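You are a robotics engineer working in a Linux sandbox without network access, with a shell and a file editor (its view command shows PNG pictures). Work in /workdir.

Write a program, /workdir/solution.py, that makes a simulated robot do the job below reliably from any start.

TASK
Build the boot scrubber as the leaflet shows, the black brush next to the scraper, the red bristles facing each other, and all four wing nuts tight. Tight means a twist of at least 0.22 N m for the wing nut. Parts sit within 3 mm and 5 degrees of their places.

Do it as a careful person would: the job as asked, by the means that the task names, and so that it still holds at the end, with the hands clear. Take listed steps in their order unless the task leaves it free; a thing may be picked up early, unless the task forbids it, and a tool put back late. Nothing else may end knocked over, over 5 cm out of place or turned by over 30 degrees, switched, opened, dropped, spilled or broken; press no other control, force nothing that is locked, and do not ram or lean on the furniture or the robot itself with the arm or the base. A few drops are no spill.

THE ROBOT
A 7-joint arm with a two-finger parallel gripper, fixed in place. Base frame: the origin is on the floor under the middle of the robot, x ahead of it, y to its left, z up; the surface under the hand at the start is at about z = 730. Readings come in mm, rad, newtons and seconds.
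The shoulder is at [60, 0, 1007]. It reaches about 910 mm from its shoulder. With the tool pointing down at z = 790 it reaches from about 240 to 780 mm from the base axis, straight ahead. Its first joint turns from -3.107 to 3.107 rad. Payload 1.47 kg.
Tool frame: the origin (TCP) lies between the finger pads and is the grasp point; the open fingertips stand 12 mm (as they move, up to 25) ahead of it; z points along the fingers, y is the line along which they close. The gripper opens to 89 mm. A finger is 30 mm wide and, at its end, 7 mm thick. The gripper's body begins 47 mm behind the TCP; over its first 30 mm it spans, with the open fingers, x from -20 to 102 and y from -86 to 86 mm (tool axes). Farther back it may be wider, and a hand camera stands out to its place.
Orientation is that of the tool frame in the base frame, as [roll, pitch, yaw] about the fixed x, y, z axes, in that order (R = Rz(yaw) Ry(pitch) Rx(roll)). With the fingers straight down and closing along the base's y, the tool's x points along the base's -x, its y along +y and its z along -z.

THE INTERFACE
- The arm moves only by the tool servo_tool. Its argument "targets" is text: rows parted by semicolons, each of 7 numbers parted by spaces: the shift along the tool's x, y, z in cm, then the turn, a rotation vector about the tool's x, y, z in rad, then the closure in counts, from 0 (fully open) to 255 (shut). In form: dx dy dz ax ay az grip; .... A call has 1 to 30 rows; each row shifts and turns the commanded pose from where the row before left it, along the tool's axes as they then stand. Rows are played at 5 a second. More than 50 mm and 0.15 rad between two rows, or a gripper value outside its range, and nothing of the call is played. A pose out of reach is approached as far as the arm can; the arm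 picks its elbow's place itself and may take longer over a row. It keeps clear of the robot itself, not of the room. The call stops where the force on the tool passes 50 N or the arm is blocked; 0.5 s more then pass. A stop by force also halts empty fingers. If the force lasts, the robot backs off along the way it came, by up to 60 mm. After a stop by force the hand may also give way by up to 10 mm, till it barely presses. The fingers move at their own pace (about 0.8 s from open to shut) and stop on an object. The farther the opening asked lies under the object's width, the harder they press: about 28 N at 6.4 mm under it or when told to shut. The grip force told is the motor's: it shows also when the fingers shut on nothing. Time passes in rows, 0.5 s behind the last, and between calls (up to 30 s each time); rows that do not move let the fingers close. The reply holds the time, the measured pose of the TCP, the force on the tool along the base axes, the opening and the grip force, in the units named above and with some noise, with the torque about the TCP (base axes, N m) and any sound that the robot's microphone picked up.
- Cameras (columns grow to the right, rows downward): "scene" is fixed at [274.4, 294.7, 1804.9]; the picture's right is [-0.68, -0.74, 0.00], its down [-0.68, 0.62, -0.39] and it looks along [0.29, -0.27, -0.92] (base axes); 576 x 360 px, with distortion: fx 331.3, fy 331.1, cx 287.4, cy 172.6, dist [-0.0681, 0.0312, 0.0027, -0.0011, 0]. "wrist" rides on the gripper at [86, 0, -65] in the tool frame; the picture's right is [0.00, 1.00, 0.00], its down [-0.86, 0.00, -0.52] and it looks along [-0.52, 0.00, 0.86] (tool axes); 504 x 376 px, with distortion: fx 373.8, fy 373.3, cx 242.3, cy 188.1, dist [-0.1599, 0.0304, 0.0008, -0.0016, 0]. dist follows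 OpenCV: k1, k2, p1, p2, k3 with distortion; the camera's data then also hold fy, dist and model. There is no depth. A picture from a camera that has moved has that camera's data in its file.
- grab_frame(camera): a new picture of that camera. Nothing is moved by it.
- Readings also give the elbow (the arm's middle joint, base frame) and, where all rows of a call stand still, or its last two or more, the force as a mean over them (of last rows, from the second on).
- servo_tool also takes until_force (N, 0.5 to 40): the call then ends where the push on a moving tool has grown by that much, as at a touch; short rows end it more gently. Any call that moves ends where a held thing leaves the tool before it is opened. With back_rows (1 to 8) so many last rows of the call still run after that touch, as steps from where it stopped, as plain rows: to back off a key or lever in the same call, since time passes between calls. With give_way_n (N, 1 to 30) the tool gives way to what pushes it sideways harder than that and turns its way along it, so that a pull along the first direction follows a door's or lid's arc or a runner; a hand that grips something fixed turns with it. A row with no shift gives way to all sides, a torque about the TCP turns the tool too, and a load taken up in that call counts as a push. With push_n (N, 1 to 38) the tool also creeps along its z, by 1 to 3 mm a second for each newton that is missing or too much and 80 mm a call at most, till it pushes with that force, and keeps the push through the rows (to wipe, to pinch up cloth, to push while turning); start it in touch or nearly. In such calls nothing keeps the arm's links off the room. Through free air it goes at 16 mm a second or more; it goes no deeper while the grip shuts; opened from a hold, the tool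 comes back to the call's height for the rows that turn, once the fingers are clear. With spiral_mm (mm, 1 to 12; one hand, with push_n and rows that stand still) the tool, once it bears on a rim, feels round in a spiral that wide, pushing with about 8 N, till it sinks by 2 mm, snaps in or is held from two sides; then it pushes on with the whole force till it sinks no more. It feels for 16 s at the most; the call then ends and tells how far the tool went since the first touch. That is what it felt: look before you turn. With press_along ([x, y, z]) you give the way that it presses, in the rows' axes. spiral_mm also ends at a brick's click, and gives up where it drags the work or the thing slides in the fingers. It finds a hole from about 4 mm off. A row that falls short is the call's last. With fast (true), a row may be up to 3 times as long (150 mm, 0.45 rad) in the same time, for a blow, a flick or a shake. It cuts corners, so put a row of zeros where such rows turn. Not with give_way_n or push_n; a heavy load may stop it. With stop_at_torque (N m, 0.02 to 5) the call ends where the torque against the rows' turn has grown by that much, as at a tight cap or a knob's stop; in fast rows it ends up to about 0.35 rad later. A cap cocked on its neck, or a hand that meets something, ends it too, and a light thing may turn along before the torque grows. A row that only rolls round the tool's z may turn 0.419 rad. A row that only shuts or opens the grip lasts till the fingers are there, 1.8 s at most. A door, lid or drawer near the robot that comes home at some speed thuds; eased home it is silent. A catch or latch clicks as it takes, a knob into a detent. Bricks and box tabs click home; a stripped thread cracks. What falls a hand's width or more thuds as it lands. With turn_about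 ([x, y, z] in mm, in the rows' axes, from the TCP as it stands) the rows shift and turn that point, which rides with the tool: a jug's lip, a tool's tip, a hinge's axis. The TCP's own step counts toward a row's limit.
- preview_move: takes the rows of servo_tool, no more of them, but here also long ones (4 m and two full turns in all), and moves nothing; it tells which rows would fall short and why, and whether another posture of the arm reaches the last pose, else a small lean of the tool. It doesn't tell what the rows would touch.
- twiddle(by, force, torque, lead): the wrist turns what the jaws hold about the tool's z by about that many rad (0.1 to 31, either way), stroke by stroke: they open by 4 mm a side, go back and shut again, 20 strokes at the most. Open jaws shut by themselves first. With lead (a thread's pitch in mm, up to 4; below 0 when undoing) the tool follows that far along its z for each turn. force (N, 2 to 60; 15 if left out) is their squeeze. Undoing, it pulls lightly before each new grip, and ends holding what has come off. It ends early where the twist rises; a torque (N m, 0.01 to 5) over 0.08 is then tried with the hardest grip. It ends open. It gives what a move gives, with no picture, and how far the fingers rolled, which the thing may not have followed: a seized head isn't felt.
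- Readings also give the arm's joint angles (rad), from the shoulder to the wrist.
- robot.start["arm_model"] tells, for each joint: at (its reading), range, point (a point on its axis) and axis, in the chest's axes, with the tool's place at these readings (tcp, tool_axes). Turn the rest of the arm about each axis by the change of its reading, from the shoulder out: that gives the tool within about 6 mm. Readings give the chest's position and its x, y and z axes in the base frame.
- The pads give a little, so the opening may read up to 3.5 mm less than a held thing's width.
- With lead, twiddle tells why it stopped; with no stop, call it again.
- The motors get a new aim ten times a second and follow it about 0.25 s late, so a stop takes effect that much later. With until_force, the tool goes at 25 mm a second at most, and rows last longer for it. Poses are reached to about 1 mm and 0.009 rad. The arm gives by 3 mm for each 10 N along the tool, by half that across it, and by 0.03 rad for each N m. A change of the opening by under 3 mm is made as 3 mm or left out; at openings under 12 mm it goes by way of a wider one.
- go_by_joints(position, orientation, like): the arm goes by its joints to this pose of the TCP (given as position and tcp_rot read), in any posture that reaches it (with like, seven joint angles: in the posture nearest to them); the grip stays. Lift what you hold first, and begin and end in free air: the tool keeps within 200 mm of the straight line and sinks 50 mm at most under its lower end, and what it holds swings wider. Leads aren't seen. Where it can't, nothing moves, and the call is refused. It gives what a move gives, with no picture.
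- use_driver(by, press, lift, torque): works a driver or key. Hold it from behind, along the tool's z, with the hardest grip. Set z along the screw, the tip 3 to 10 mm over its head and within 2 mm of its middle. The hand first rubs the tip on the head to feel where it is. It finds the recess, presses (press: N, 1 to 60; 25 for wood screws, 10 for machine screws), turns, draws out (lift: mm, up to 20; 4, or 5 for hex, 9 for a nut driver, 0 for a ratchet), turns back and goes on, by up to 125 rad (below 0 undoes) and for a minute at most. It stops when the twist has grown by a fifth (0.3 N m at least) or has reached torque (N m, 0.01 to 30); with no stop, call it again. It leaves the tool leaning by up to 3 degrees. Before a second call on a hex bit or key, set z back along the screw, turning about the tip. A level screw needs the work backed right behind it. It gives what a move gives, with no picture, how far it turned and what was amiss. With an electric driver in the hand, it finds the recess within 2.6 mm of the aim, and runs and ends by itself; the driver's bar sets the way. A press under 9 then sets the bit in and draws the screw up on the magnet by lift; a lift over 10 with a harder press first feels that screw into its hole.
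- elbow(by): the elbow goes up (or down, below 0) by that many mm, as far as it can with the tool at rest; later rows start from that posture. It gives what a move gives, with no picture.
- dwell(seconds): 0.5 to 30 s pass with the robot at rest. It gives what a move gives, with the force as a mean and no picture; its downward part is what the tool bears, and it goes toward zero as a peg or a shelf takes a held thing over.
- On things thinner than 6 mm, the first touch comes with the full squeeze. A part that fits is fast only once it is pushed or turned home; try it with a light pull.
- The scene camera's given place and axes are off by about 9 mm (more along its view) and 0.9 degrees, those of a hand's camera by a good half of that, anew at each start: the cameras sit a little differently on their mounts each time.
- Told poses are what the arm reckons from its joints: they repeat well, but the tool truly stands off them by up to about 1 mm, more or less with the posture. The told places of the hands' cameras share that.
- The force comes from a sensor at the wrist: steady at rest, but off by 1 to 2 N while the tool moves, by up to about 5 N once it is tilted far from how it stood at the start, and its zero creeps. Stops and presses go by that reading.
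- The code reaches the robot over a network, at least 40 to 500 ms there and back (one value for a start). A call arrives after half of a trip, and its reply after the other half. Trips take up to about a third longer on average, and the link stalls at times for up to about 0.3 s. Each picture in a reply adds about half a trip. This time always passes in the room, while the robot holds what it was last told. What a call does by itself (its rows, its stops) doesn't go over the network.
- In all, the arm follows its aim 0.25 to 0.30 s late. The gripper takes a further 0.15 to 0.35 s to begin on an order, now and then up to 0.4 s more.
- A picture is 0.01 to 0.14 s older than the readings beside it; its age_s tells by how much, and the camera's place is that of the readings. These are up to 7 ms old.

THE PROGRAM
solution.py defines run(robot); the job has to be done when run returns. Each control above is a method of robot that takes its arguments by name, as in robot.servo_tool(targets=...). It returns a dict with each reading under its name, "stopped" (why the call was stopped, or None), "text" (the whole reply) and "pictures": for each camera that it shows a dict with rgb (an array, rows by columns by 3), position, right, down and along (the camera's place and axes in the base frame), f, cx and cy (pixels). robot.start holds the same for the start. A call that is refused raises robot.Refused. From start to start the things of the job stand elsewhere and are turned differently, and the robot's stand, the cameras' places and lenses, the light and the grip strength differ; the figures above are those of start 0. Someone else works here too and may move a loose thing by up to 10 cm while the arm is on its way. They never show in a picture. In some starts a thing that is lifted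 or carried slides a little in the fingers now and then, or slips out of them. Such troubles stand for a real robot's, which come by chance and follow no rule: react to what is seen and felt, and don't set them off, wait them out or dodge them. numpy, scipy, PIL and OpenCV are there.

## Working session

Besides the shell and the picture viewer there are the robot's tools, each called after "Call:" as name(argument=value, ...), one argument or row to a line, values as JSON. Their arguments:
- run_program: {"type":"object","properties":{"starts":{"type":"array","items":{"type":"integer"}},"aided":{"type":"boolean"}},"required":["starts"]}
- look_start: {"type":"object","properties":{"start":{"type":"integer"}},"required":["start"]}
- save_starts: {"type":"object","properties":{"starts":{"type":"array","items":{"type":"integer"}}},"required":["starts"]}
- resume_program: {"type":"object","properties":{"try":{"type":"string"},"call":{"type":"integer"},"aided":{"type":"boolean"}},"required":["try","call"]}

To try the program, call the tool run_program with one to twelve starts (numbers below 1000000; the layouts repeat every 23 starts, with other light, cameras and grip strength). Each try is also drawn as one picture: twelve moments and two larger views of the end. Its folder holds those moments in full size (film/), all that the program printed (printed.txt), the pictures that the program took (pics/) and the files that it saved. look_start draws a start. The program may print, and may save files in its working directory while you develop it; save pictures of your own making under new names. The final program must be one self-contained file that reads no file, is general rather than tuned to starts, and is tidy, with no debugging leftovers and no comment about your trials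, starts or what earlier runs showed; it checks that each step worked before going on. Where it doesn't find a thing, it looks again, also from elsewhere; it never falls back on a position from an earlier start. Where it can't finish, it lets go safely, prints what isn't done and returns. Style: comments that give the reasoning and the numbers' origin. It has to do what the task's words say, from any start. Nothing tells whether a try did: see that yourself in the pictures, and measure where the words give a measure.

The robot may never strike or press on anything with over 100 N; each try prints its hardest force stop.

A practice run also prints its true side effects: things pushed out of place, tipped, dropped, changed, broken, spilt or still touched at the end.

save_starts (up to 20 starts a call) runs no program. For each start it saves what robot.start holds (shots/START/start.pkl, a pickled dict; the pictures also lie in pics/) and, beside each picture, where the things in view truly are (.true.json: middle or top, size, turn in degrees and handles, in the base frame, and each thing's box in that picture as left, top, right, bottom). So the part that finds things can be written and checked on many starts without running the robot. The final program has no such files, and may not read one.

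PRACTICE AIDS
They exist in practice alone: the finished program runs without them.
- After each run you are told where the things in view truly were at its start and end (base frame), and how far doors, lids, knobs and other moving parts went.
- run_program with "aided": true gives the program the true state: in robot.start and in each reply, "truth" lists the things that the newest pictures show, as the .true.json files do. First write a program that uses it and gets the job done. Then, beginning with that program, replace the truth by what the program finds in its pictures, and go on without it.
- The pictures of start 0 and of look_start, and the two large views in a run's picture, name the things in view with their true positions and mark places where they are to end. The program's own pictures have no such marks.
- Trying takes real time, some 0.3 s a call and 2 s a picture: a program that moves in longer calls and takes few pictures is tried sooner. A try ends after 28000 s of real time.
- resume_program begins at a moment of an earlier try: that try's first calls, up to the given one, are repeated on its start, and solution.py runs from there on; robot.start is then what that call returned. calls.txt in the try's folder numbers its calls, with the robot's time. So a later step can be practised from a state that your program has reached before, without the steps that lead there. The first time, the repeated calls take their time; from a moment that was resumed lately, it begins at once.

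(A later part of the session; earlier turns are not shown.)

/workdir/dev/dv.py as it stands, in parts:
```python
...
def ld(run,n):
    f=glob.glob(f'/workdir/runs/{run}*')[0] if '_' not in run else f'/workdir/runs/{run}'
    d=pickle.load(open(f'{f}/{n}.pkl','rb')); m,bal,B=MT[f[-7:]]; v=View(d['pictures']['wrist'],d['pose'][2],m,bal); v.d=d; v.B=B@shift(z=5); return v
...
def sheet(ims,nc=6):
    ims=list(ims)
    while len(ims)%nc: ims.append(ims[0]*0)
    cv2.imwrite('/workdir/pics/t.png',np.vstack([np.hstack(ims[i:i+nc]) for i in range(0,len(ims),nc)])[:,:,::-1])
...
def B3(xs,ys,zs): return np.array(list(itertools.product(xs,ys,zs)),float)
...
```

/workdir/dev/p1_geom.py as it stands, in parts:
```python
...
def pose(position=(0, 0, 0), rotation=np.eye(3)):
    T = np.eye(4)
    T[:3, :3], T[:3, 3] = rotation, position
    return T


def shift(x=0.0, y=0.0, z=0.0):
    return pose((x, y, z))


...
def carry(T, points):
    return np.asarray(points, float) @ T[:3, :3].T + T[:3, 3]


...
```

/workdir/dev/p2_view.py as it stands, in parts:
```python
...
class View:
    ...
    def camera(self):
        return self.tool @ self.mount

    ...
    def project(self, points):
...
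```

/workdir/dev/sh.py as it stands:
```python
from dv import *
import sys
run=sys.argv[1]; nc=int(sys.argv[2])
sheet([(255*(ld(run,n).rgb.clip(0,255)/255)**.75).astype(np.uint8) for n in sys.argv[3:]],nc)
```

View /workdir/pics/t.png

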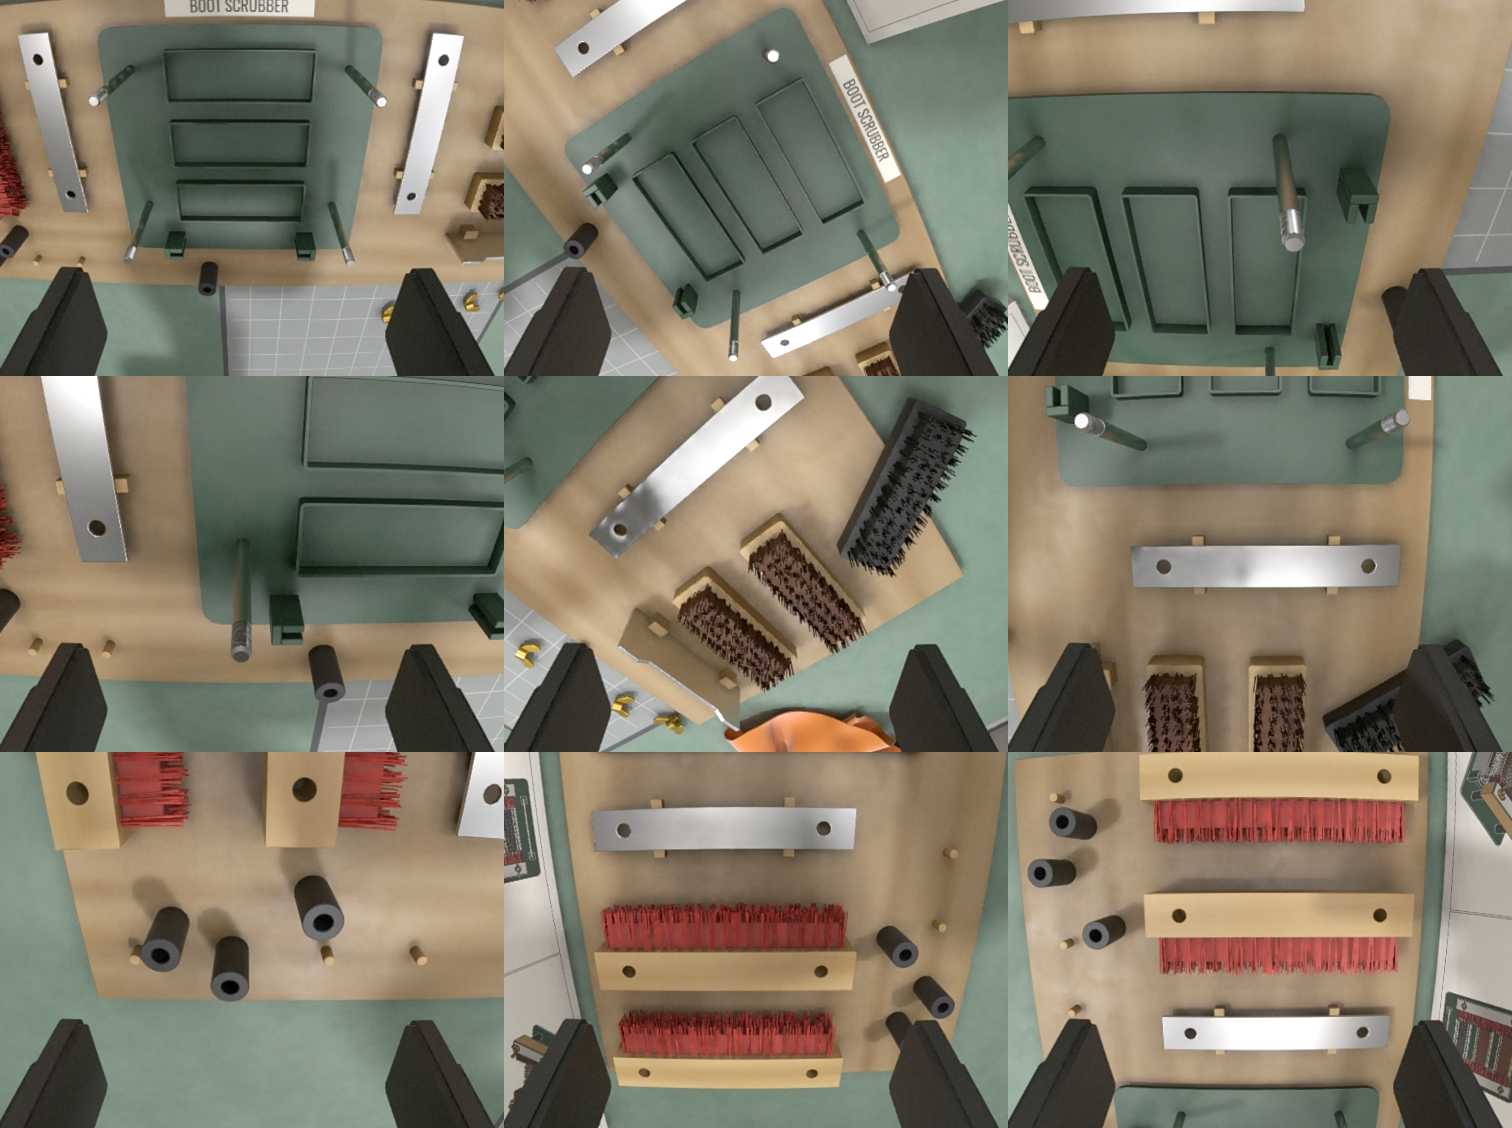

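```bash
cd /workdir/dev && python3 sh.py 005 4 v01 v03 v04 v05 v07 v09 v10 v11 v12 v13 v14 v15 v16 v17 v25 v21 && python3 - <<'E'
from dv import *
for i in range(28):
    v=ld('005',f'v{i:02d}'); print(i,v.eye,v.camera[:3,2],v.opening)
print(v.B)
E
```

```text
0 [ 826.36  -17.26 1061.58] [-0.52  0.01 -0.85] 88.8
1 [ 722.08   -8.46 1076.68] [-0.11  0.01 -0.99] 88.8
2 [ 744.52   93.62 1056.89] [-0.19 -0.31 -0.93] 88.8
3 [547.54 156.87 998.2 ] [ 0.42 -0.51 -0.75] 88.8
4 [ 577.14 -141.02 1031.58] [ 0.34  0.39 -0.85] 88.8
5 [ 718.26  -65.07 1072.54] [-0.09  0.17 -0.98] 88.8
6 [ 631.94 -184.56  933.58] [ 0.01  0.52 -0.85] 88.8
7 [718.86 -95.46 934.58] [-0.52  0.01 -0.85] 88.8
8 [718.36  80.14 933.78] [-0.52  0.01 -0.85] 88.8
9 [630.56 167.57 934.58] [-0.01 -0.52 -0.86] 88.8
10 [707.11 155.52 950.88] [ 0.33 -0.41 -0.85] 88.8
11 [ 709.93 -171.81  951.38] [ 0.34  0.4  -0.85] 88.8
12 [ 711.71 -172.9   963.58] [ 0.24  0.47 -0.85] 88.8
13 [ 709.41 -172.3   963.88] [ 0.24  0.47 -0.85] 88.8
14 [ 730.83 -181.95  964.77] [ 0.09  0.51 -0.85] 88.8
15 [ 714.11 -219.28  999.57] [ 0.08  0.49 -0.87] 88.8
16 [ 733.09 -230.93  998.76] [-0.07  0.51 -0.86] 88.8
17 [ 743.35 -250.42  997.86] [-0.18  0.49 -0.85] 88.8
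18 [ 781.96 -150.89  994.78] [-0.35 -0.4  -0.85] 88.8
19 [ 691.26 -133.71  993.54] [-0.01 -0.19 -0.98] 88.8
20 [ 528.86 -323.07  864.08] [-0.52  0.01 -0.85] 88.8
21 [ 451.23 -353.59  884.04] [ 0.    0.2  -0.98] 88.8
22 [ 450.36 -246.13  865.78] [-0.01 -0.52 -0.86] 88.8
23 [ 477.68 -230.96  886.58] [-0.11  0.01 -0.99] 88.8
24 [654.86 280.54 928.78] [-0.52  0.01 -0.85] 88.8
25 [499.68 189.06 929.88] [ 0.27  0.44 -0.86] 88.8
26 [ 681.33  142.22 1010.79] [ 0.01  0.36 -0.93] 88.8
27 [ 682.06  289.69 1023.14] [-0.01 -0.19 -0.98] 88.8
[[  1.    -0.     0.   673.54]
 [  0.     1.     0.   -10.06]
 [  0.     0.     1.   748.17]
 [  0.     0.     0.     1.  ]]
```

View /workdir/pics/t.png

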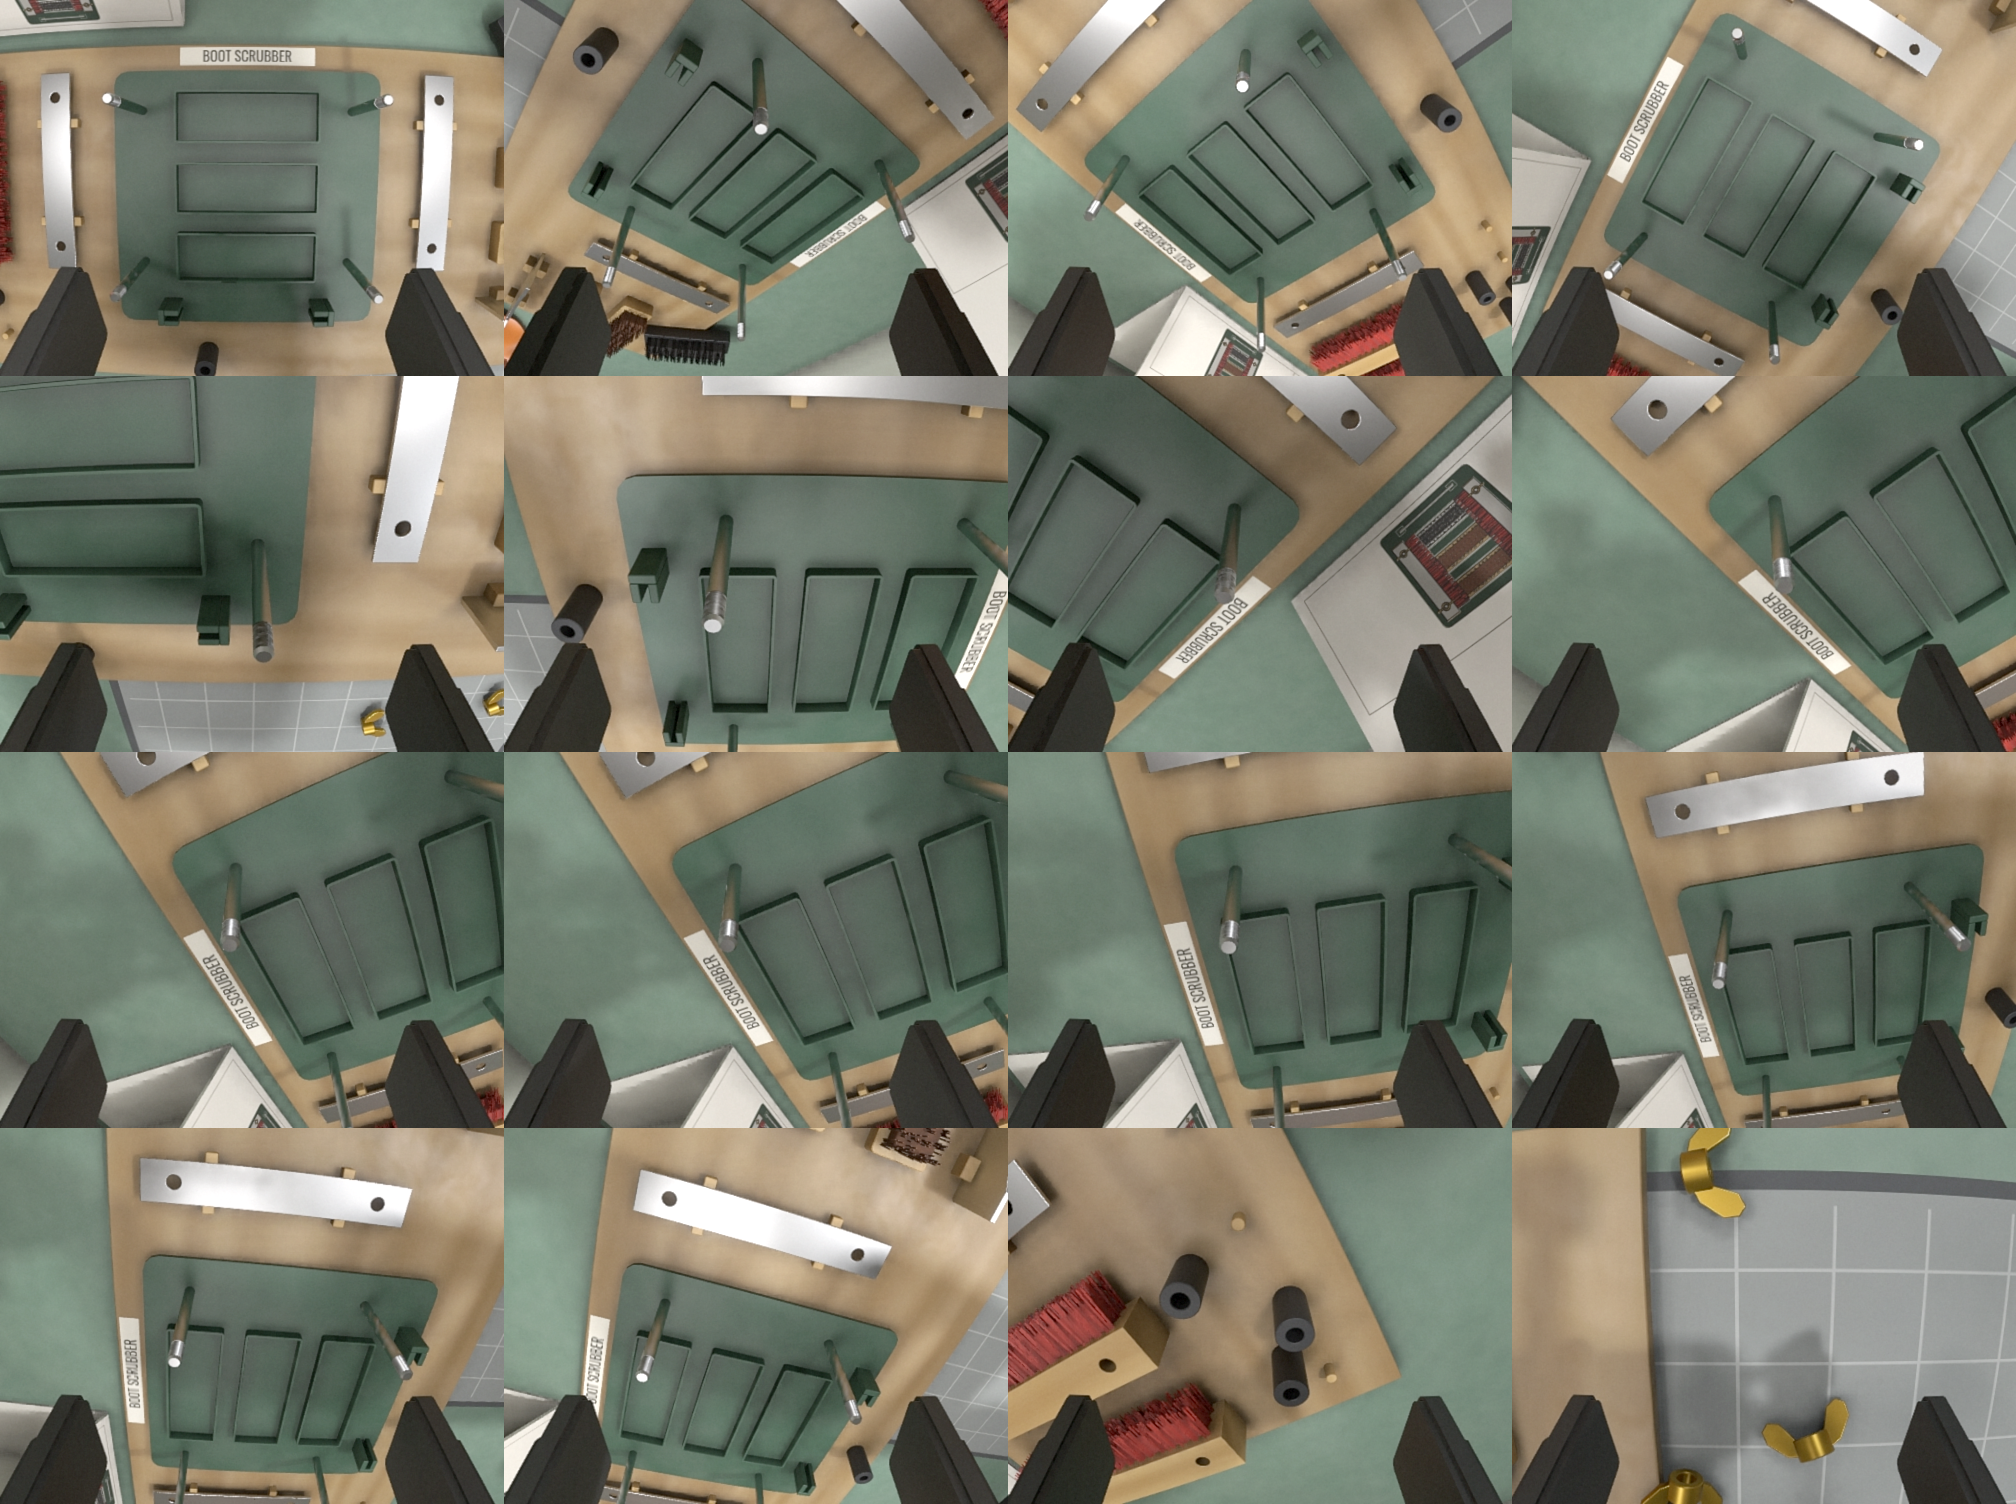

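```bash
cd /workdir/dev && cat >> dv.py <<'E'
def ortho(v,T,xs,ys,z,s=10,grid=5,gam=.6,norm=True):
    """top view in frame T at height z; x to the right, y up"""
    gx=np.arange(xs[0],xs[1],1/s); gy=np.arange(ys[1],ys[0],-1/s); P=np.stack([*np.meshgrid(gx,gy),np.full((len(gy),len(gx)),float(z))],-1)
    u=np.float32(v.project(carry(T,P))); im=cv2.remap(v.rgb,u[...,0],u[...,1],cv2.INTER_CUBIC).clip(0,255)
    if norm: im=im*255/max(60,np.percentile(im,99))
    im=np.ascontiguousarray((255*(im.clip(0,255)/255)**gam).astype(np.uint8))
    for x in np.arange(np.ceil(xs[0]/grid)*grid,xs[1],grid):
        for y in np.arange(np.ceil(ys[0]/grid)*grid,ys[1],grid): cv2.circle(im,(int((x-xs[0])*s),int((ys[1]-y)*s)),1,(255,255,0),-1)
        if x%(2*grid)==0: cv2.putText(im,'%d'%x,(int((x-xs[0])*s)-8,10),0,.35,(255,0,0),1)
    for y in np.arange(np.ceil(ys[0]/grid/2)*grid*2,ys[1],grid*2): cv2.putText(im,'%d'%y,(0,int((ys[1]-y)*s)+3),0,.35,(255,0,0),1)
    return im
E
python3 - <<'E'
from dv import *
ims=[]
for z in (24,27,30):
  for n in ('v06','v07','v04','v05'):
    v=ld('005',n); ims.append(ortho(v,v.B,(-120,-82),(-85,-50),z,s=10))
sheet(ims,4)
E
```

```text
(no output)
```

View /workdir/pics/t.png

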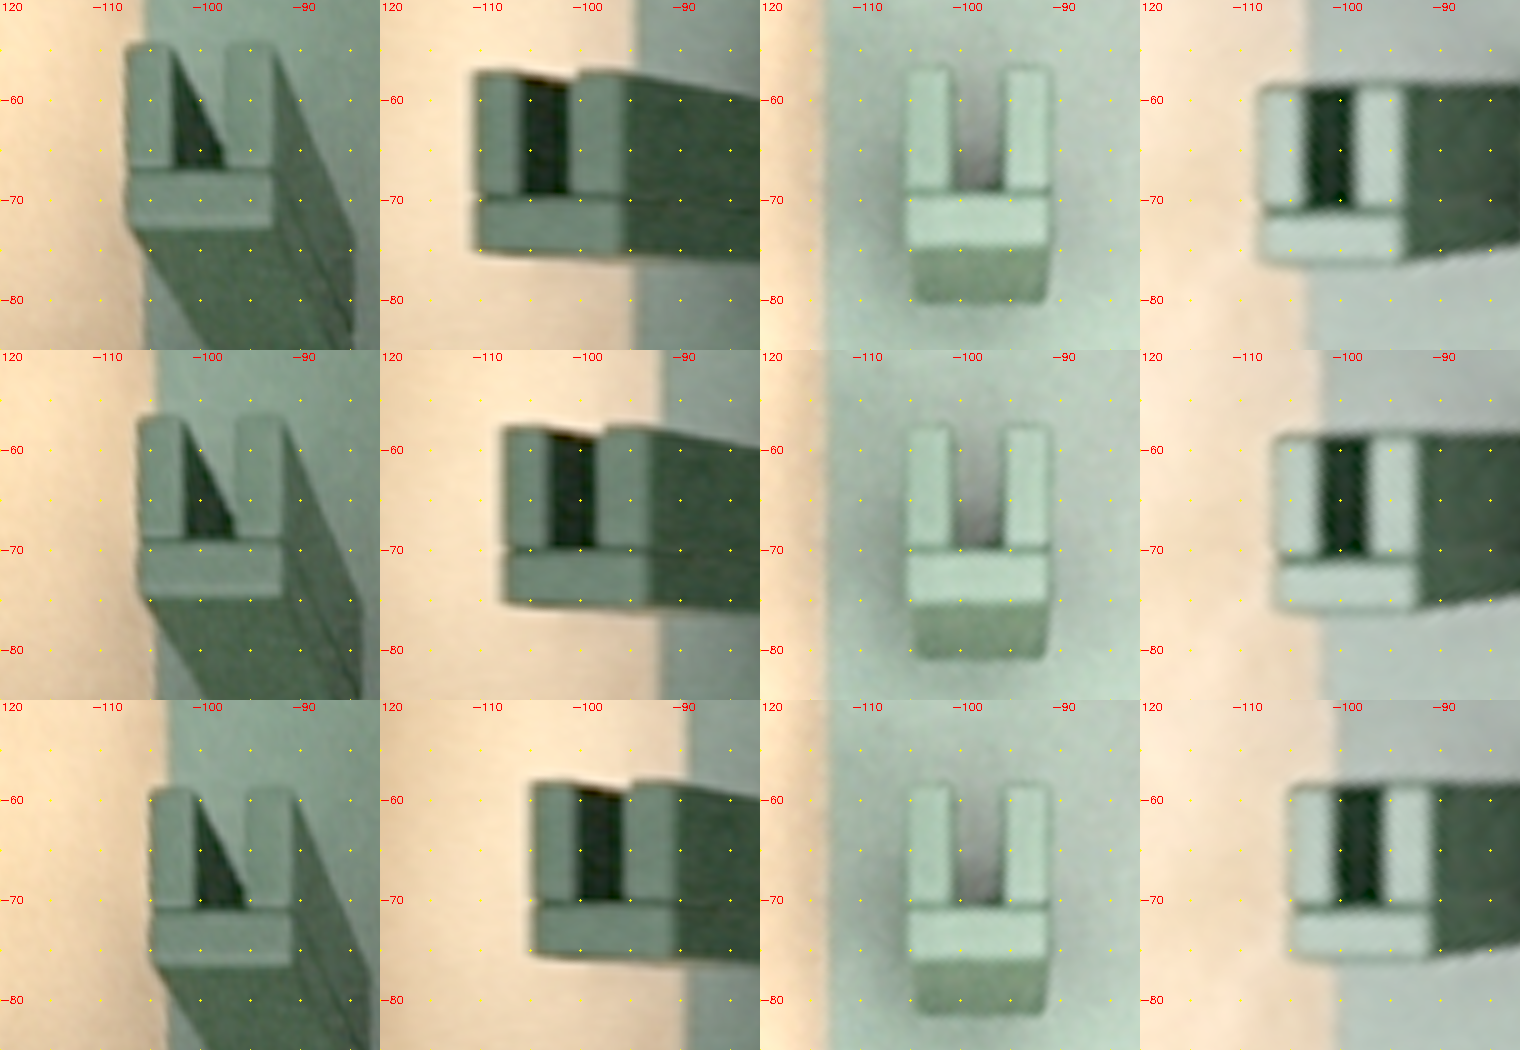

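```bash
cd /workdir/dev && python3 - <<'E'
from dv import *
ims=[]
for z in (6,8,10):
  for n in ('v06','v07','v04','v11'):
    v=ld('005',n); ims.append(ortho(v,v.B,(-35,3),(-72,-37),z,s=10))
sheet(ims,4)
E
cp ../pics/t.png ../pics/t1.png
python3 - <<'E'
from dv import *
ims=[]
for (x,y),L in (((-55,-92),('v06','v07','v04','v05')),((-55,92),('v08','v09','v03','v02')),((81,-92),('v11','v14','v17','v05')),((81,92),('v10','v02','v01','v03'))):
  for n in L:
    v=ld('005',n); ims.append(ortho(v,v.B,(x-12,x+12),(y-10,y+10),87,s=14,grid=2.5))
sheet(ims,4)
E
```

```text
(no output)
```

View /workdir/pics/t1.png

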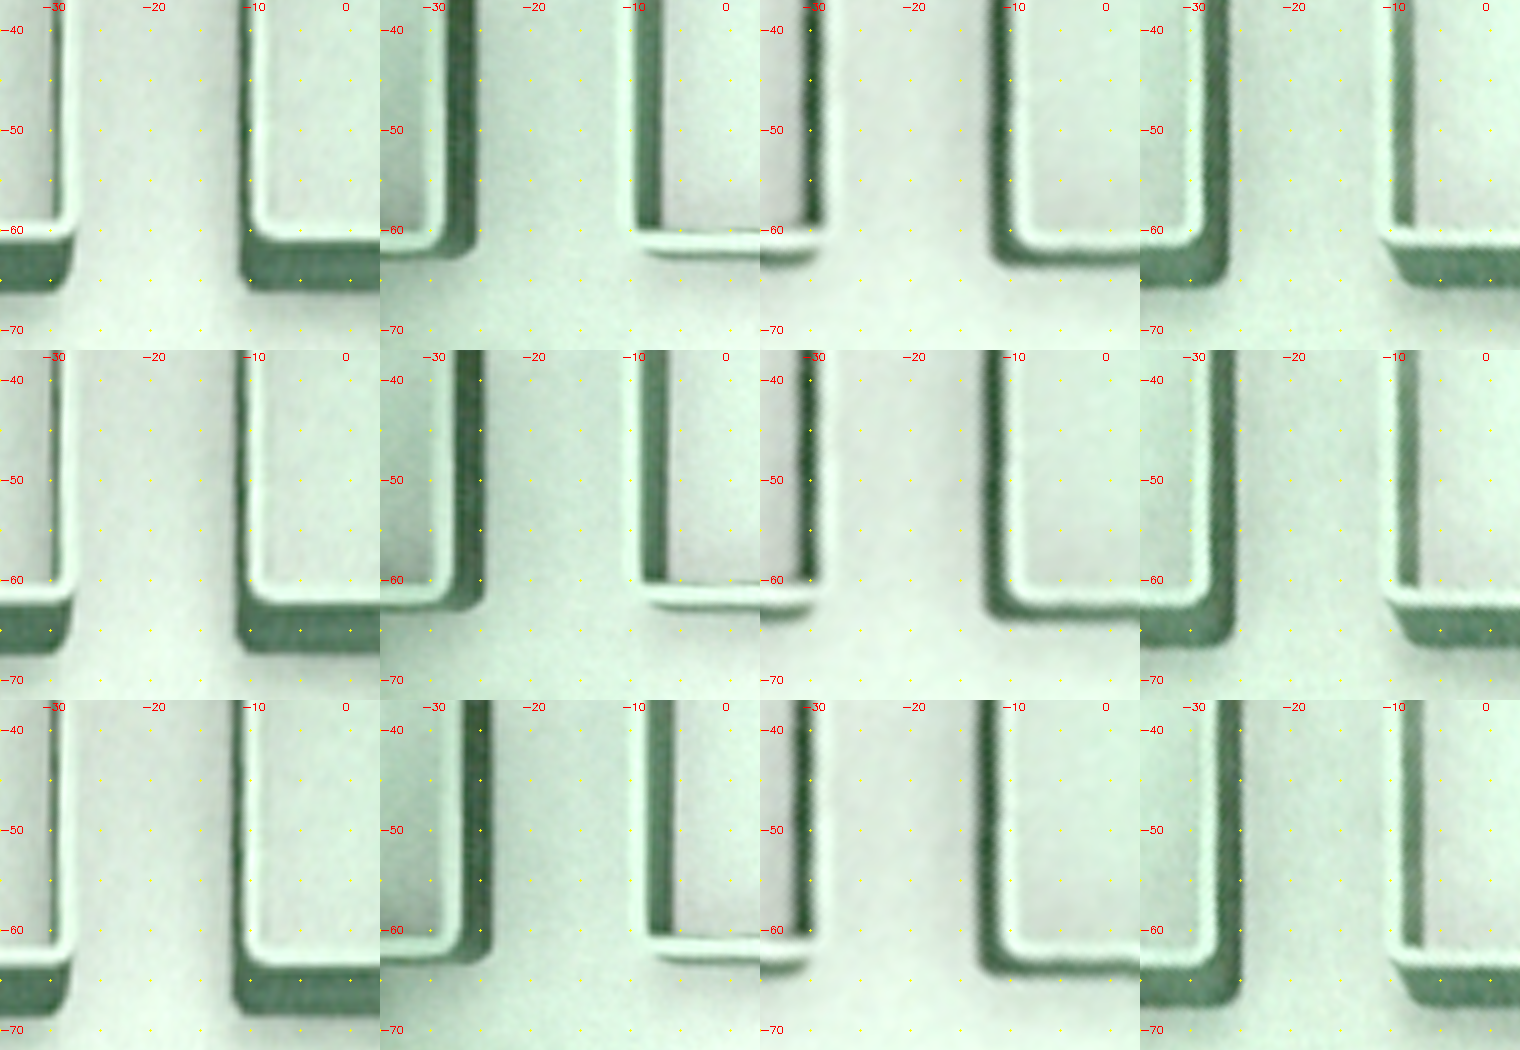

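View /workdir/pics/t.png

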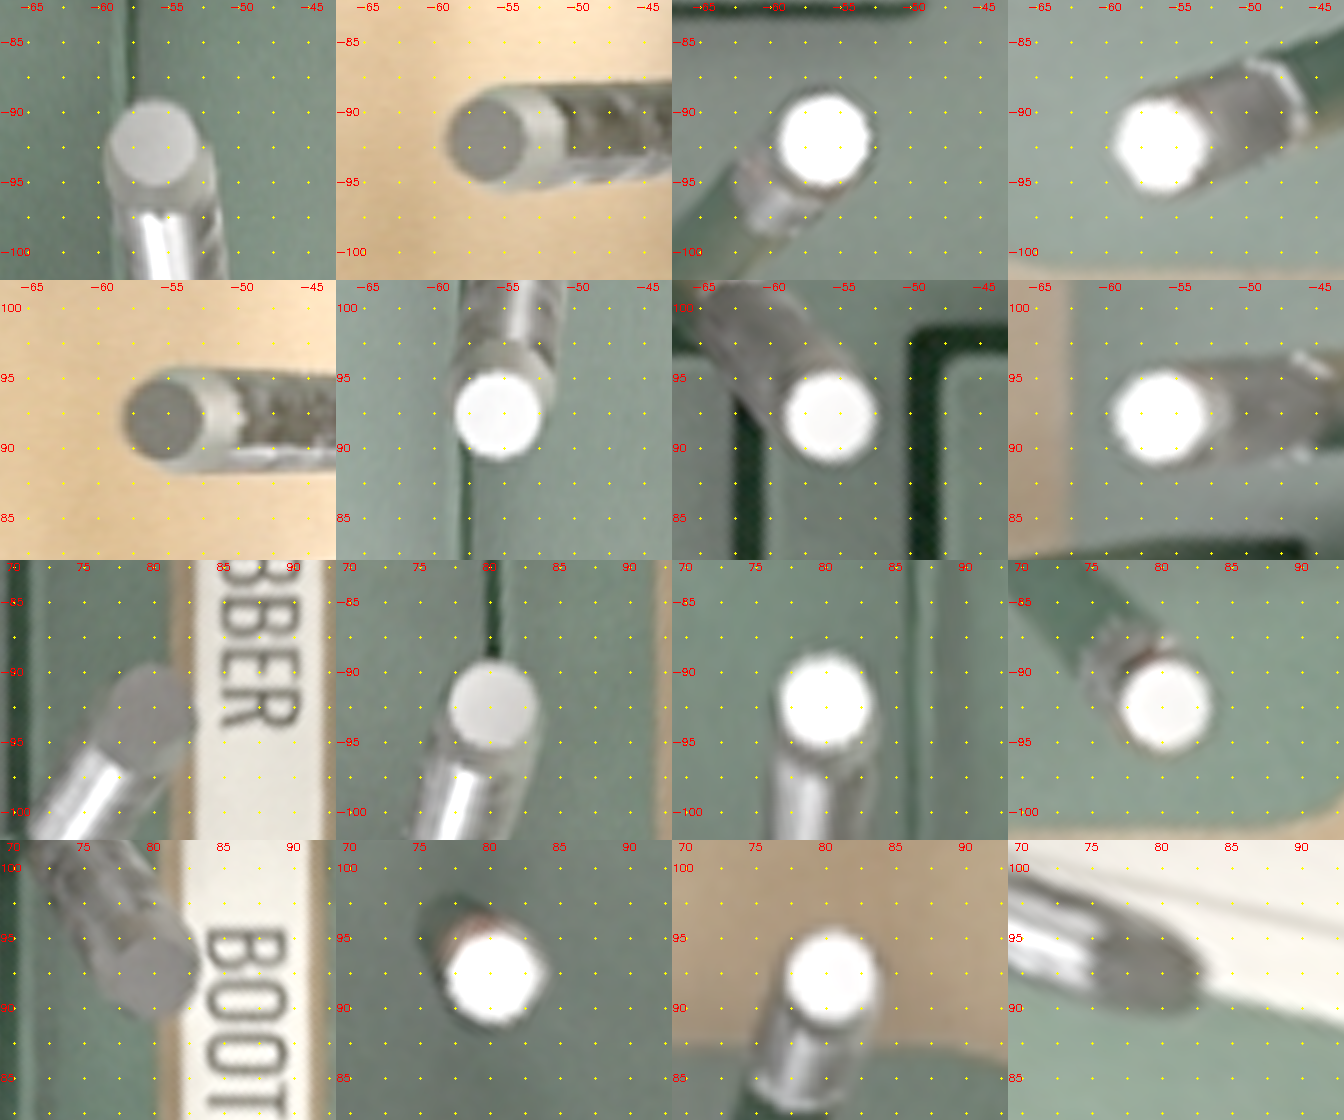

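```bash
cd /workdir/dev
python3 - <<'E'
from dv import *
L=lambda *a:[ld('005',f'v{i:02d}') for i in a]
# side brush block
D=dict(a=92,b=16,h=34,hx=68,hr=5,hy=0)
def shape(D): return [('brass',[B3((-D['a'],D['a']),(-D['b'],D['b']),(0,D['h']))])]
v=ld('005','v27'); ims=[]
for n in ('v24','v25','v26','v27'):
    v=ld('005',n); ims.append(ortho(v,shift(698,245,741),(-105,-50),(-40,40),34,s=7))
for n in ('v24','v25','v26','v27'):
    v=ld('005',n); ims.append(ortho(v,shift(698,245,741),(50,105),(-40,40),34,s=7))
sheet(ims,4)
E
cp ../pics/t.png ../pics/t1.png
python3 - <<'E'
from dv import *
ims=[]
for n in ('v07','v16','v18','v19'):
    v=ld('005',n); ims.append(ortho(v,shift(698,-182,741),(-100,-30),(-25,25),12,s=5.5))
for n in ('v11','v16','v18','v19'):
    v=ld('005',n); ims.append(ortho(v,shift(698,-182,741),(30,100),(-25,25),12,s=5.5))
a=np.vstack([np.hstack(ims[:4]),np.hstack(ims[4:])])
v=ld('005','v18'); b=cv2.resize((255*(v.rgb[130:376,90:400].clip(0,255)/255)**.7).astype(np.uint8),(770,611),interpolation=cv2.INTER_CUBIC)
v=ld('008_start1','o4'); c=cv2.resize((255*(v.rgb[60:306,100:410].clip(0,255)/255)**.7).astype(np.uint8),(770,611),interpolation=cv2.INTER_CUBIC)
sheet([a,np.hstack([b,c])],1) if 0 else cv2.imwrite('../pics/t.png',np.vstack([a,np.hstack([b,c])])[:,:,::-1])
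E
```

```text
(no output)
```

View /workdir/pics/t1.png

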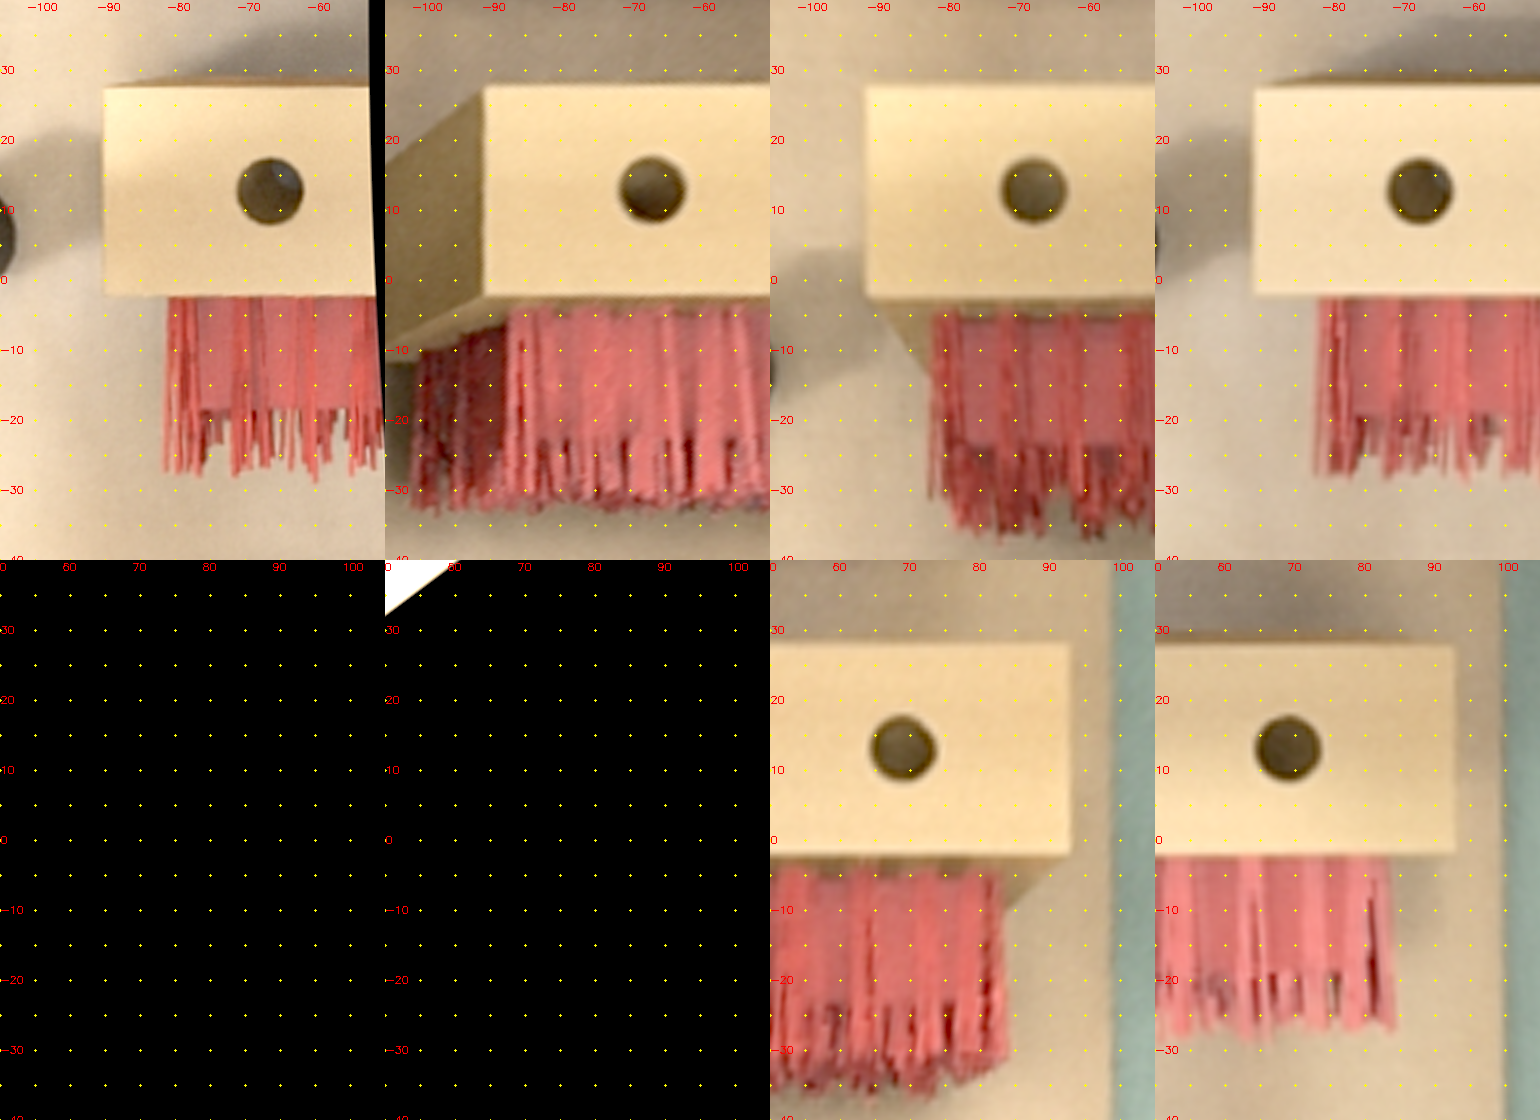

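View /workdir/pics/t.png

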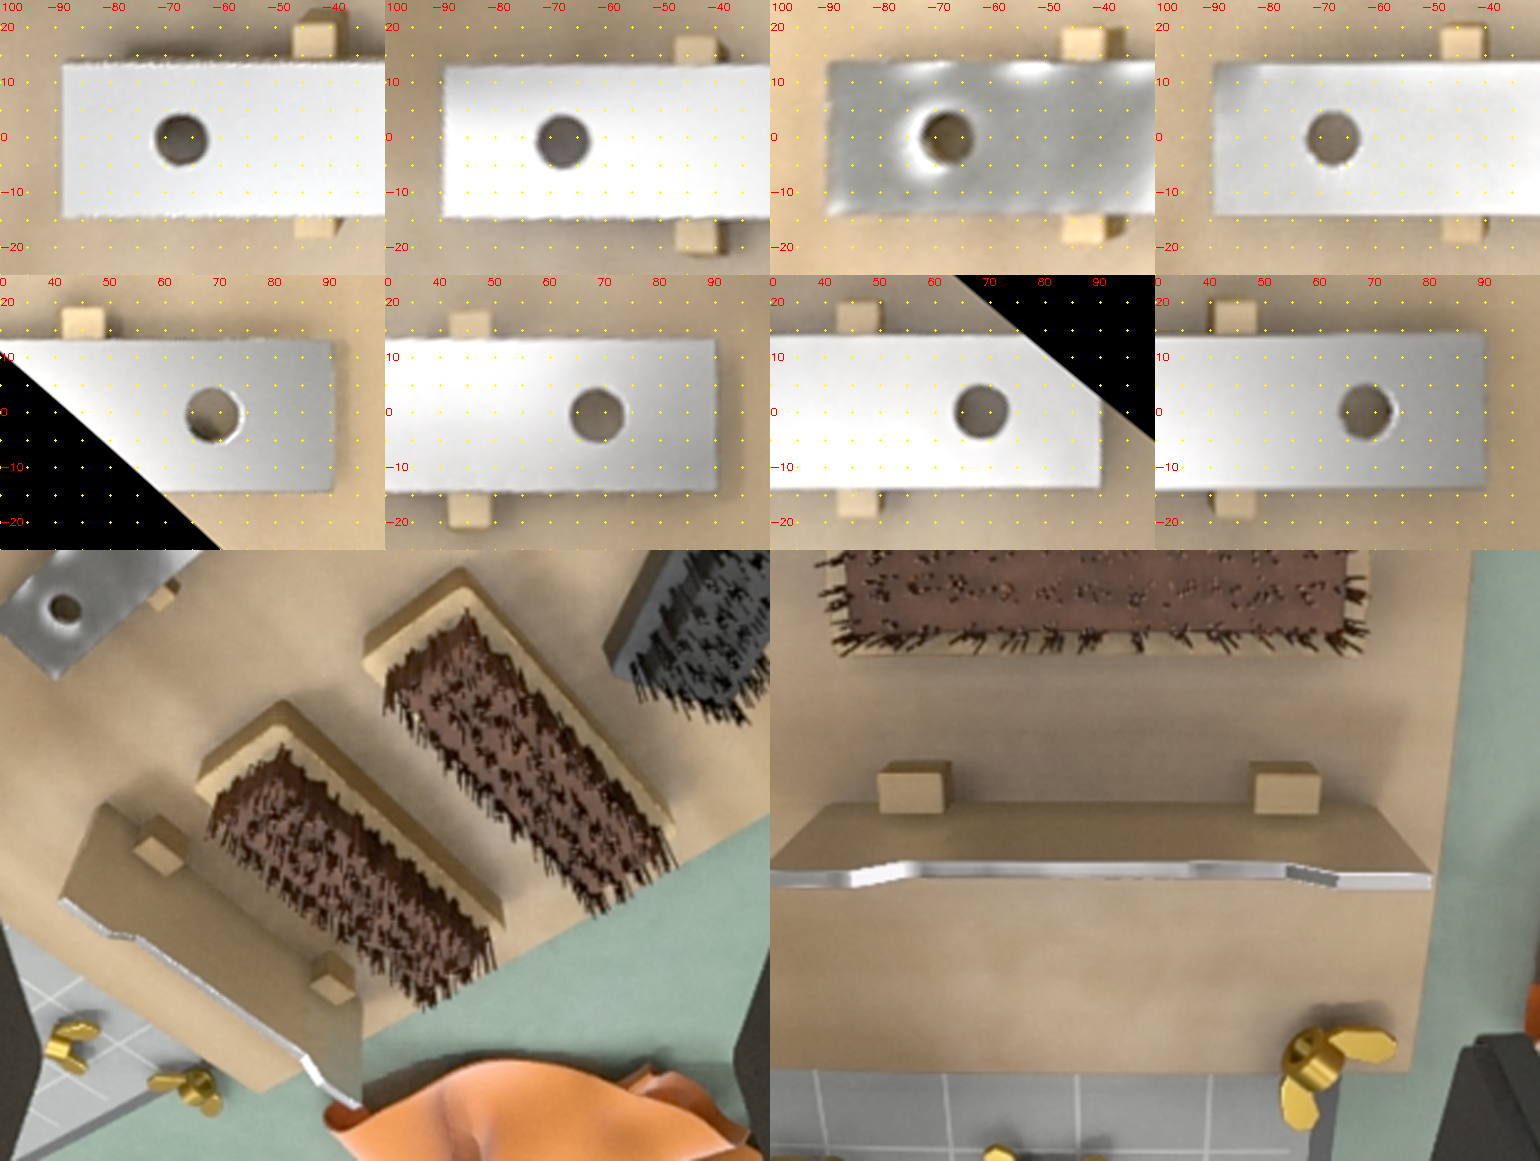

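```bash
cd /workdir/dev && python3 - <<'E'
from dv import *
ims=[]
for run,n in (('005','v18'),('008_start1','o4'),('008_start3','o4'),('008_start5','o4')):
    v=ld(run,n); y0=v.B[1,3]
    T=pose((575,y0-300,741),np.array([Y,Z,X]).T)
    ims.append(ortho(v,T,(-78,78),(-5,58),0,s=5,gam=.9))
a=np.vstack([np.hstack(ims[:2]),np.hstack(ims[2:])]); ims=[]
for run,n in (('005','v18'),('005','v19'),('008_start1','o3'),('008_start5','o3')):
    v=ld(run,n); y0=v.B[1,3]
    T=pose((706,y0-300+60,741),np.array([-X,Z,Y]).T)
    ims.append(ortho(v,T,(-32,33),(-8,50),0,s=6,gam=.9))
b=np.hstack(ims); ims=[]
for run,n in (('005','v18'),('005','v19'),('008_start1','o3'),('008_start5','o3')):
    v=ld(run,n); y0=v.B[1,3]
    ims.append(ortho(v,shift(706,y0-300,741),(-32,33),(20,75),14,s=6,gam=.9))
cv2.imwrite('../pics/t.png',np.vstack([a,b,np.hstack(ims)])[:,:,::-1])
E
```

```text
(no output)
```

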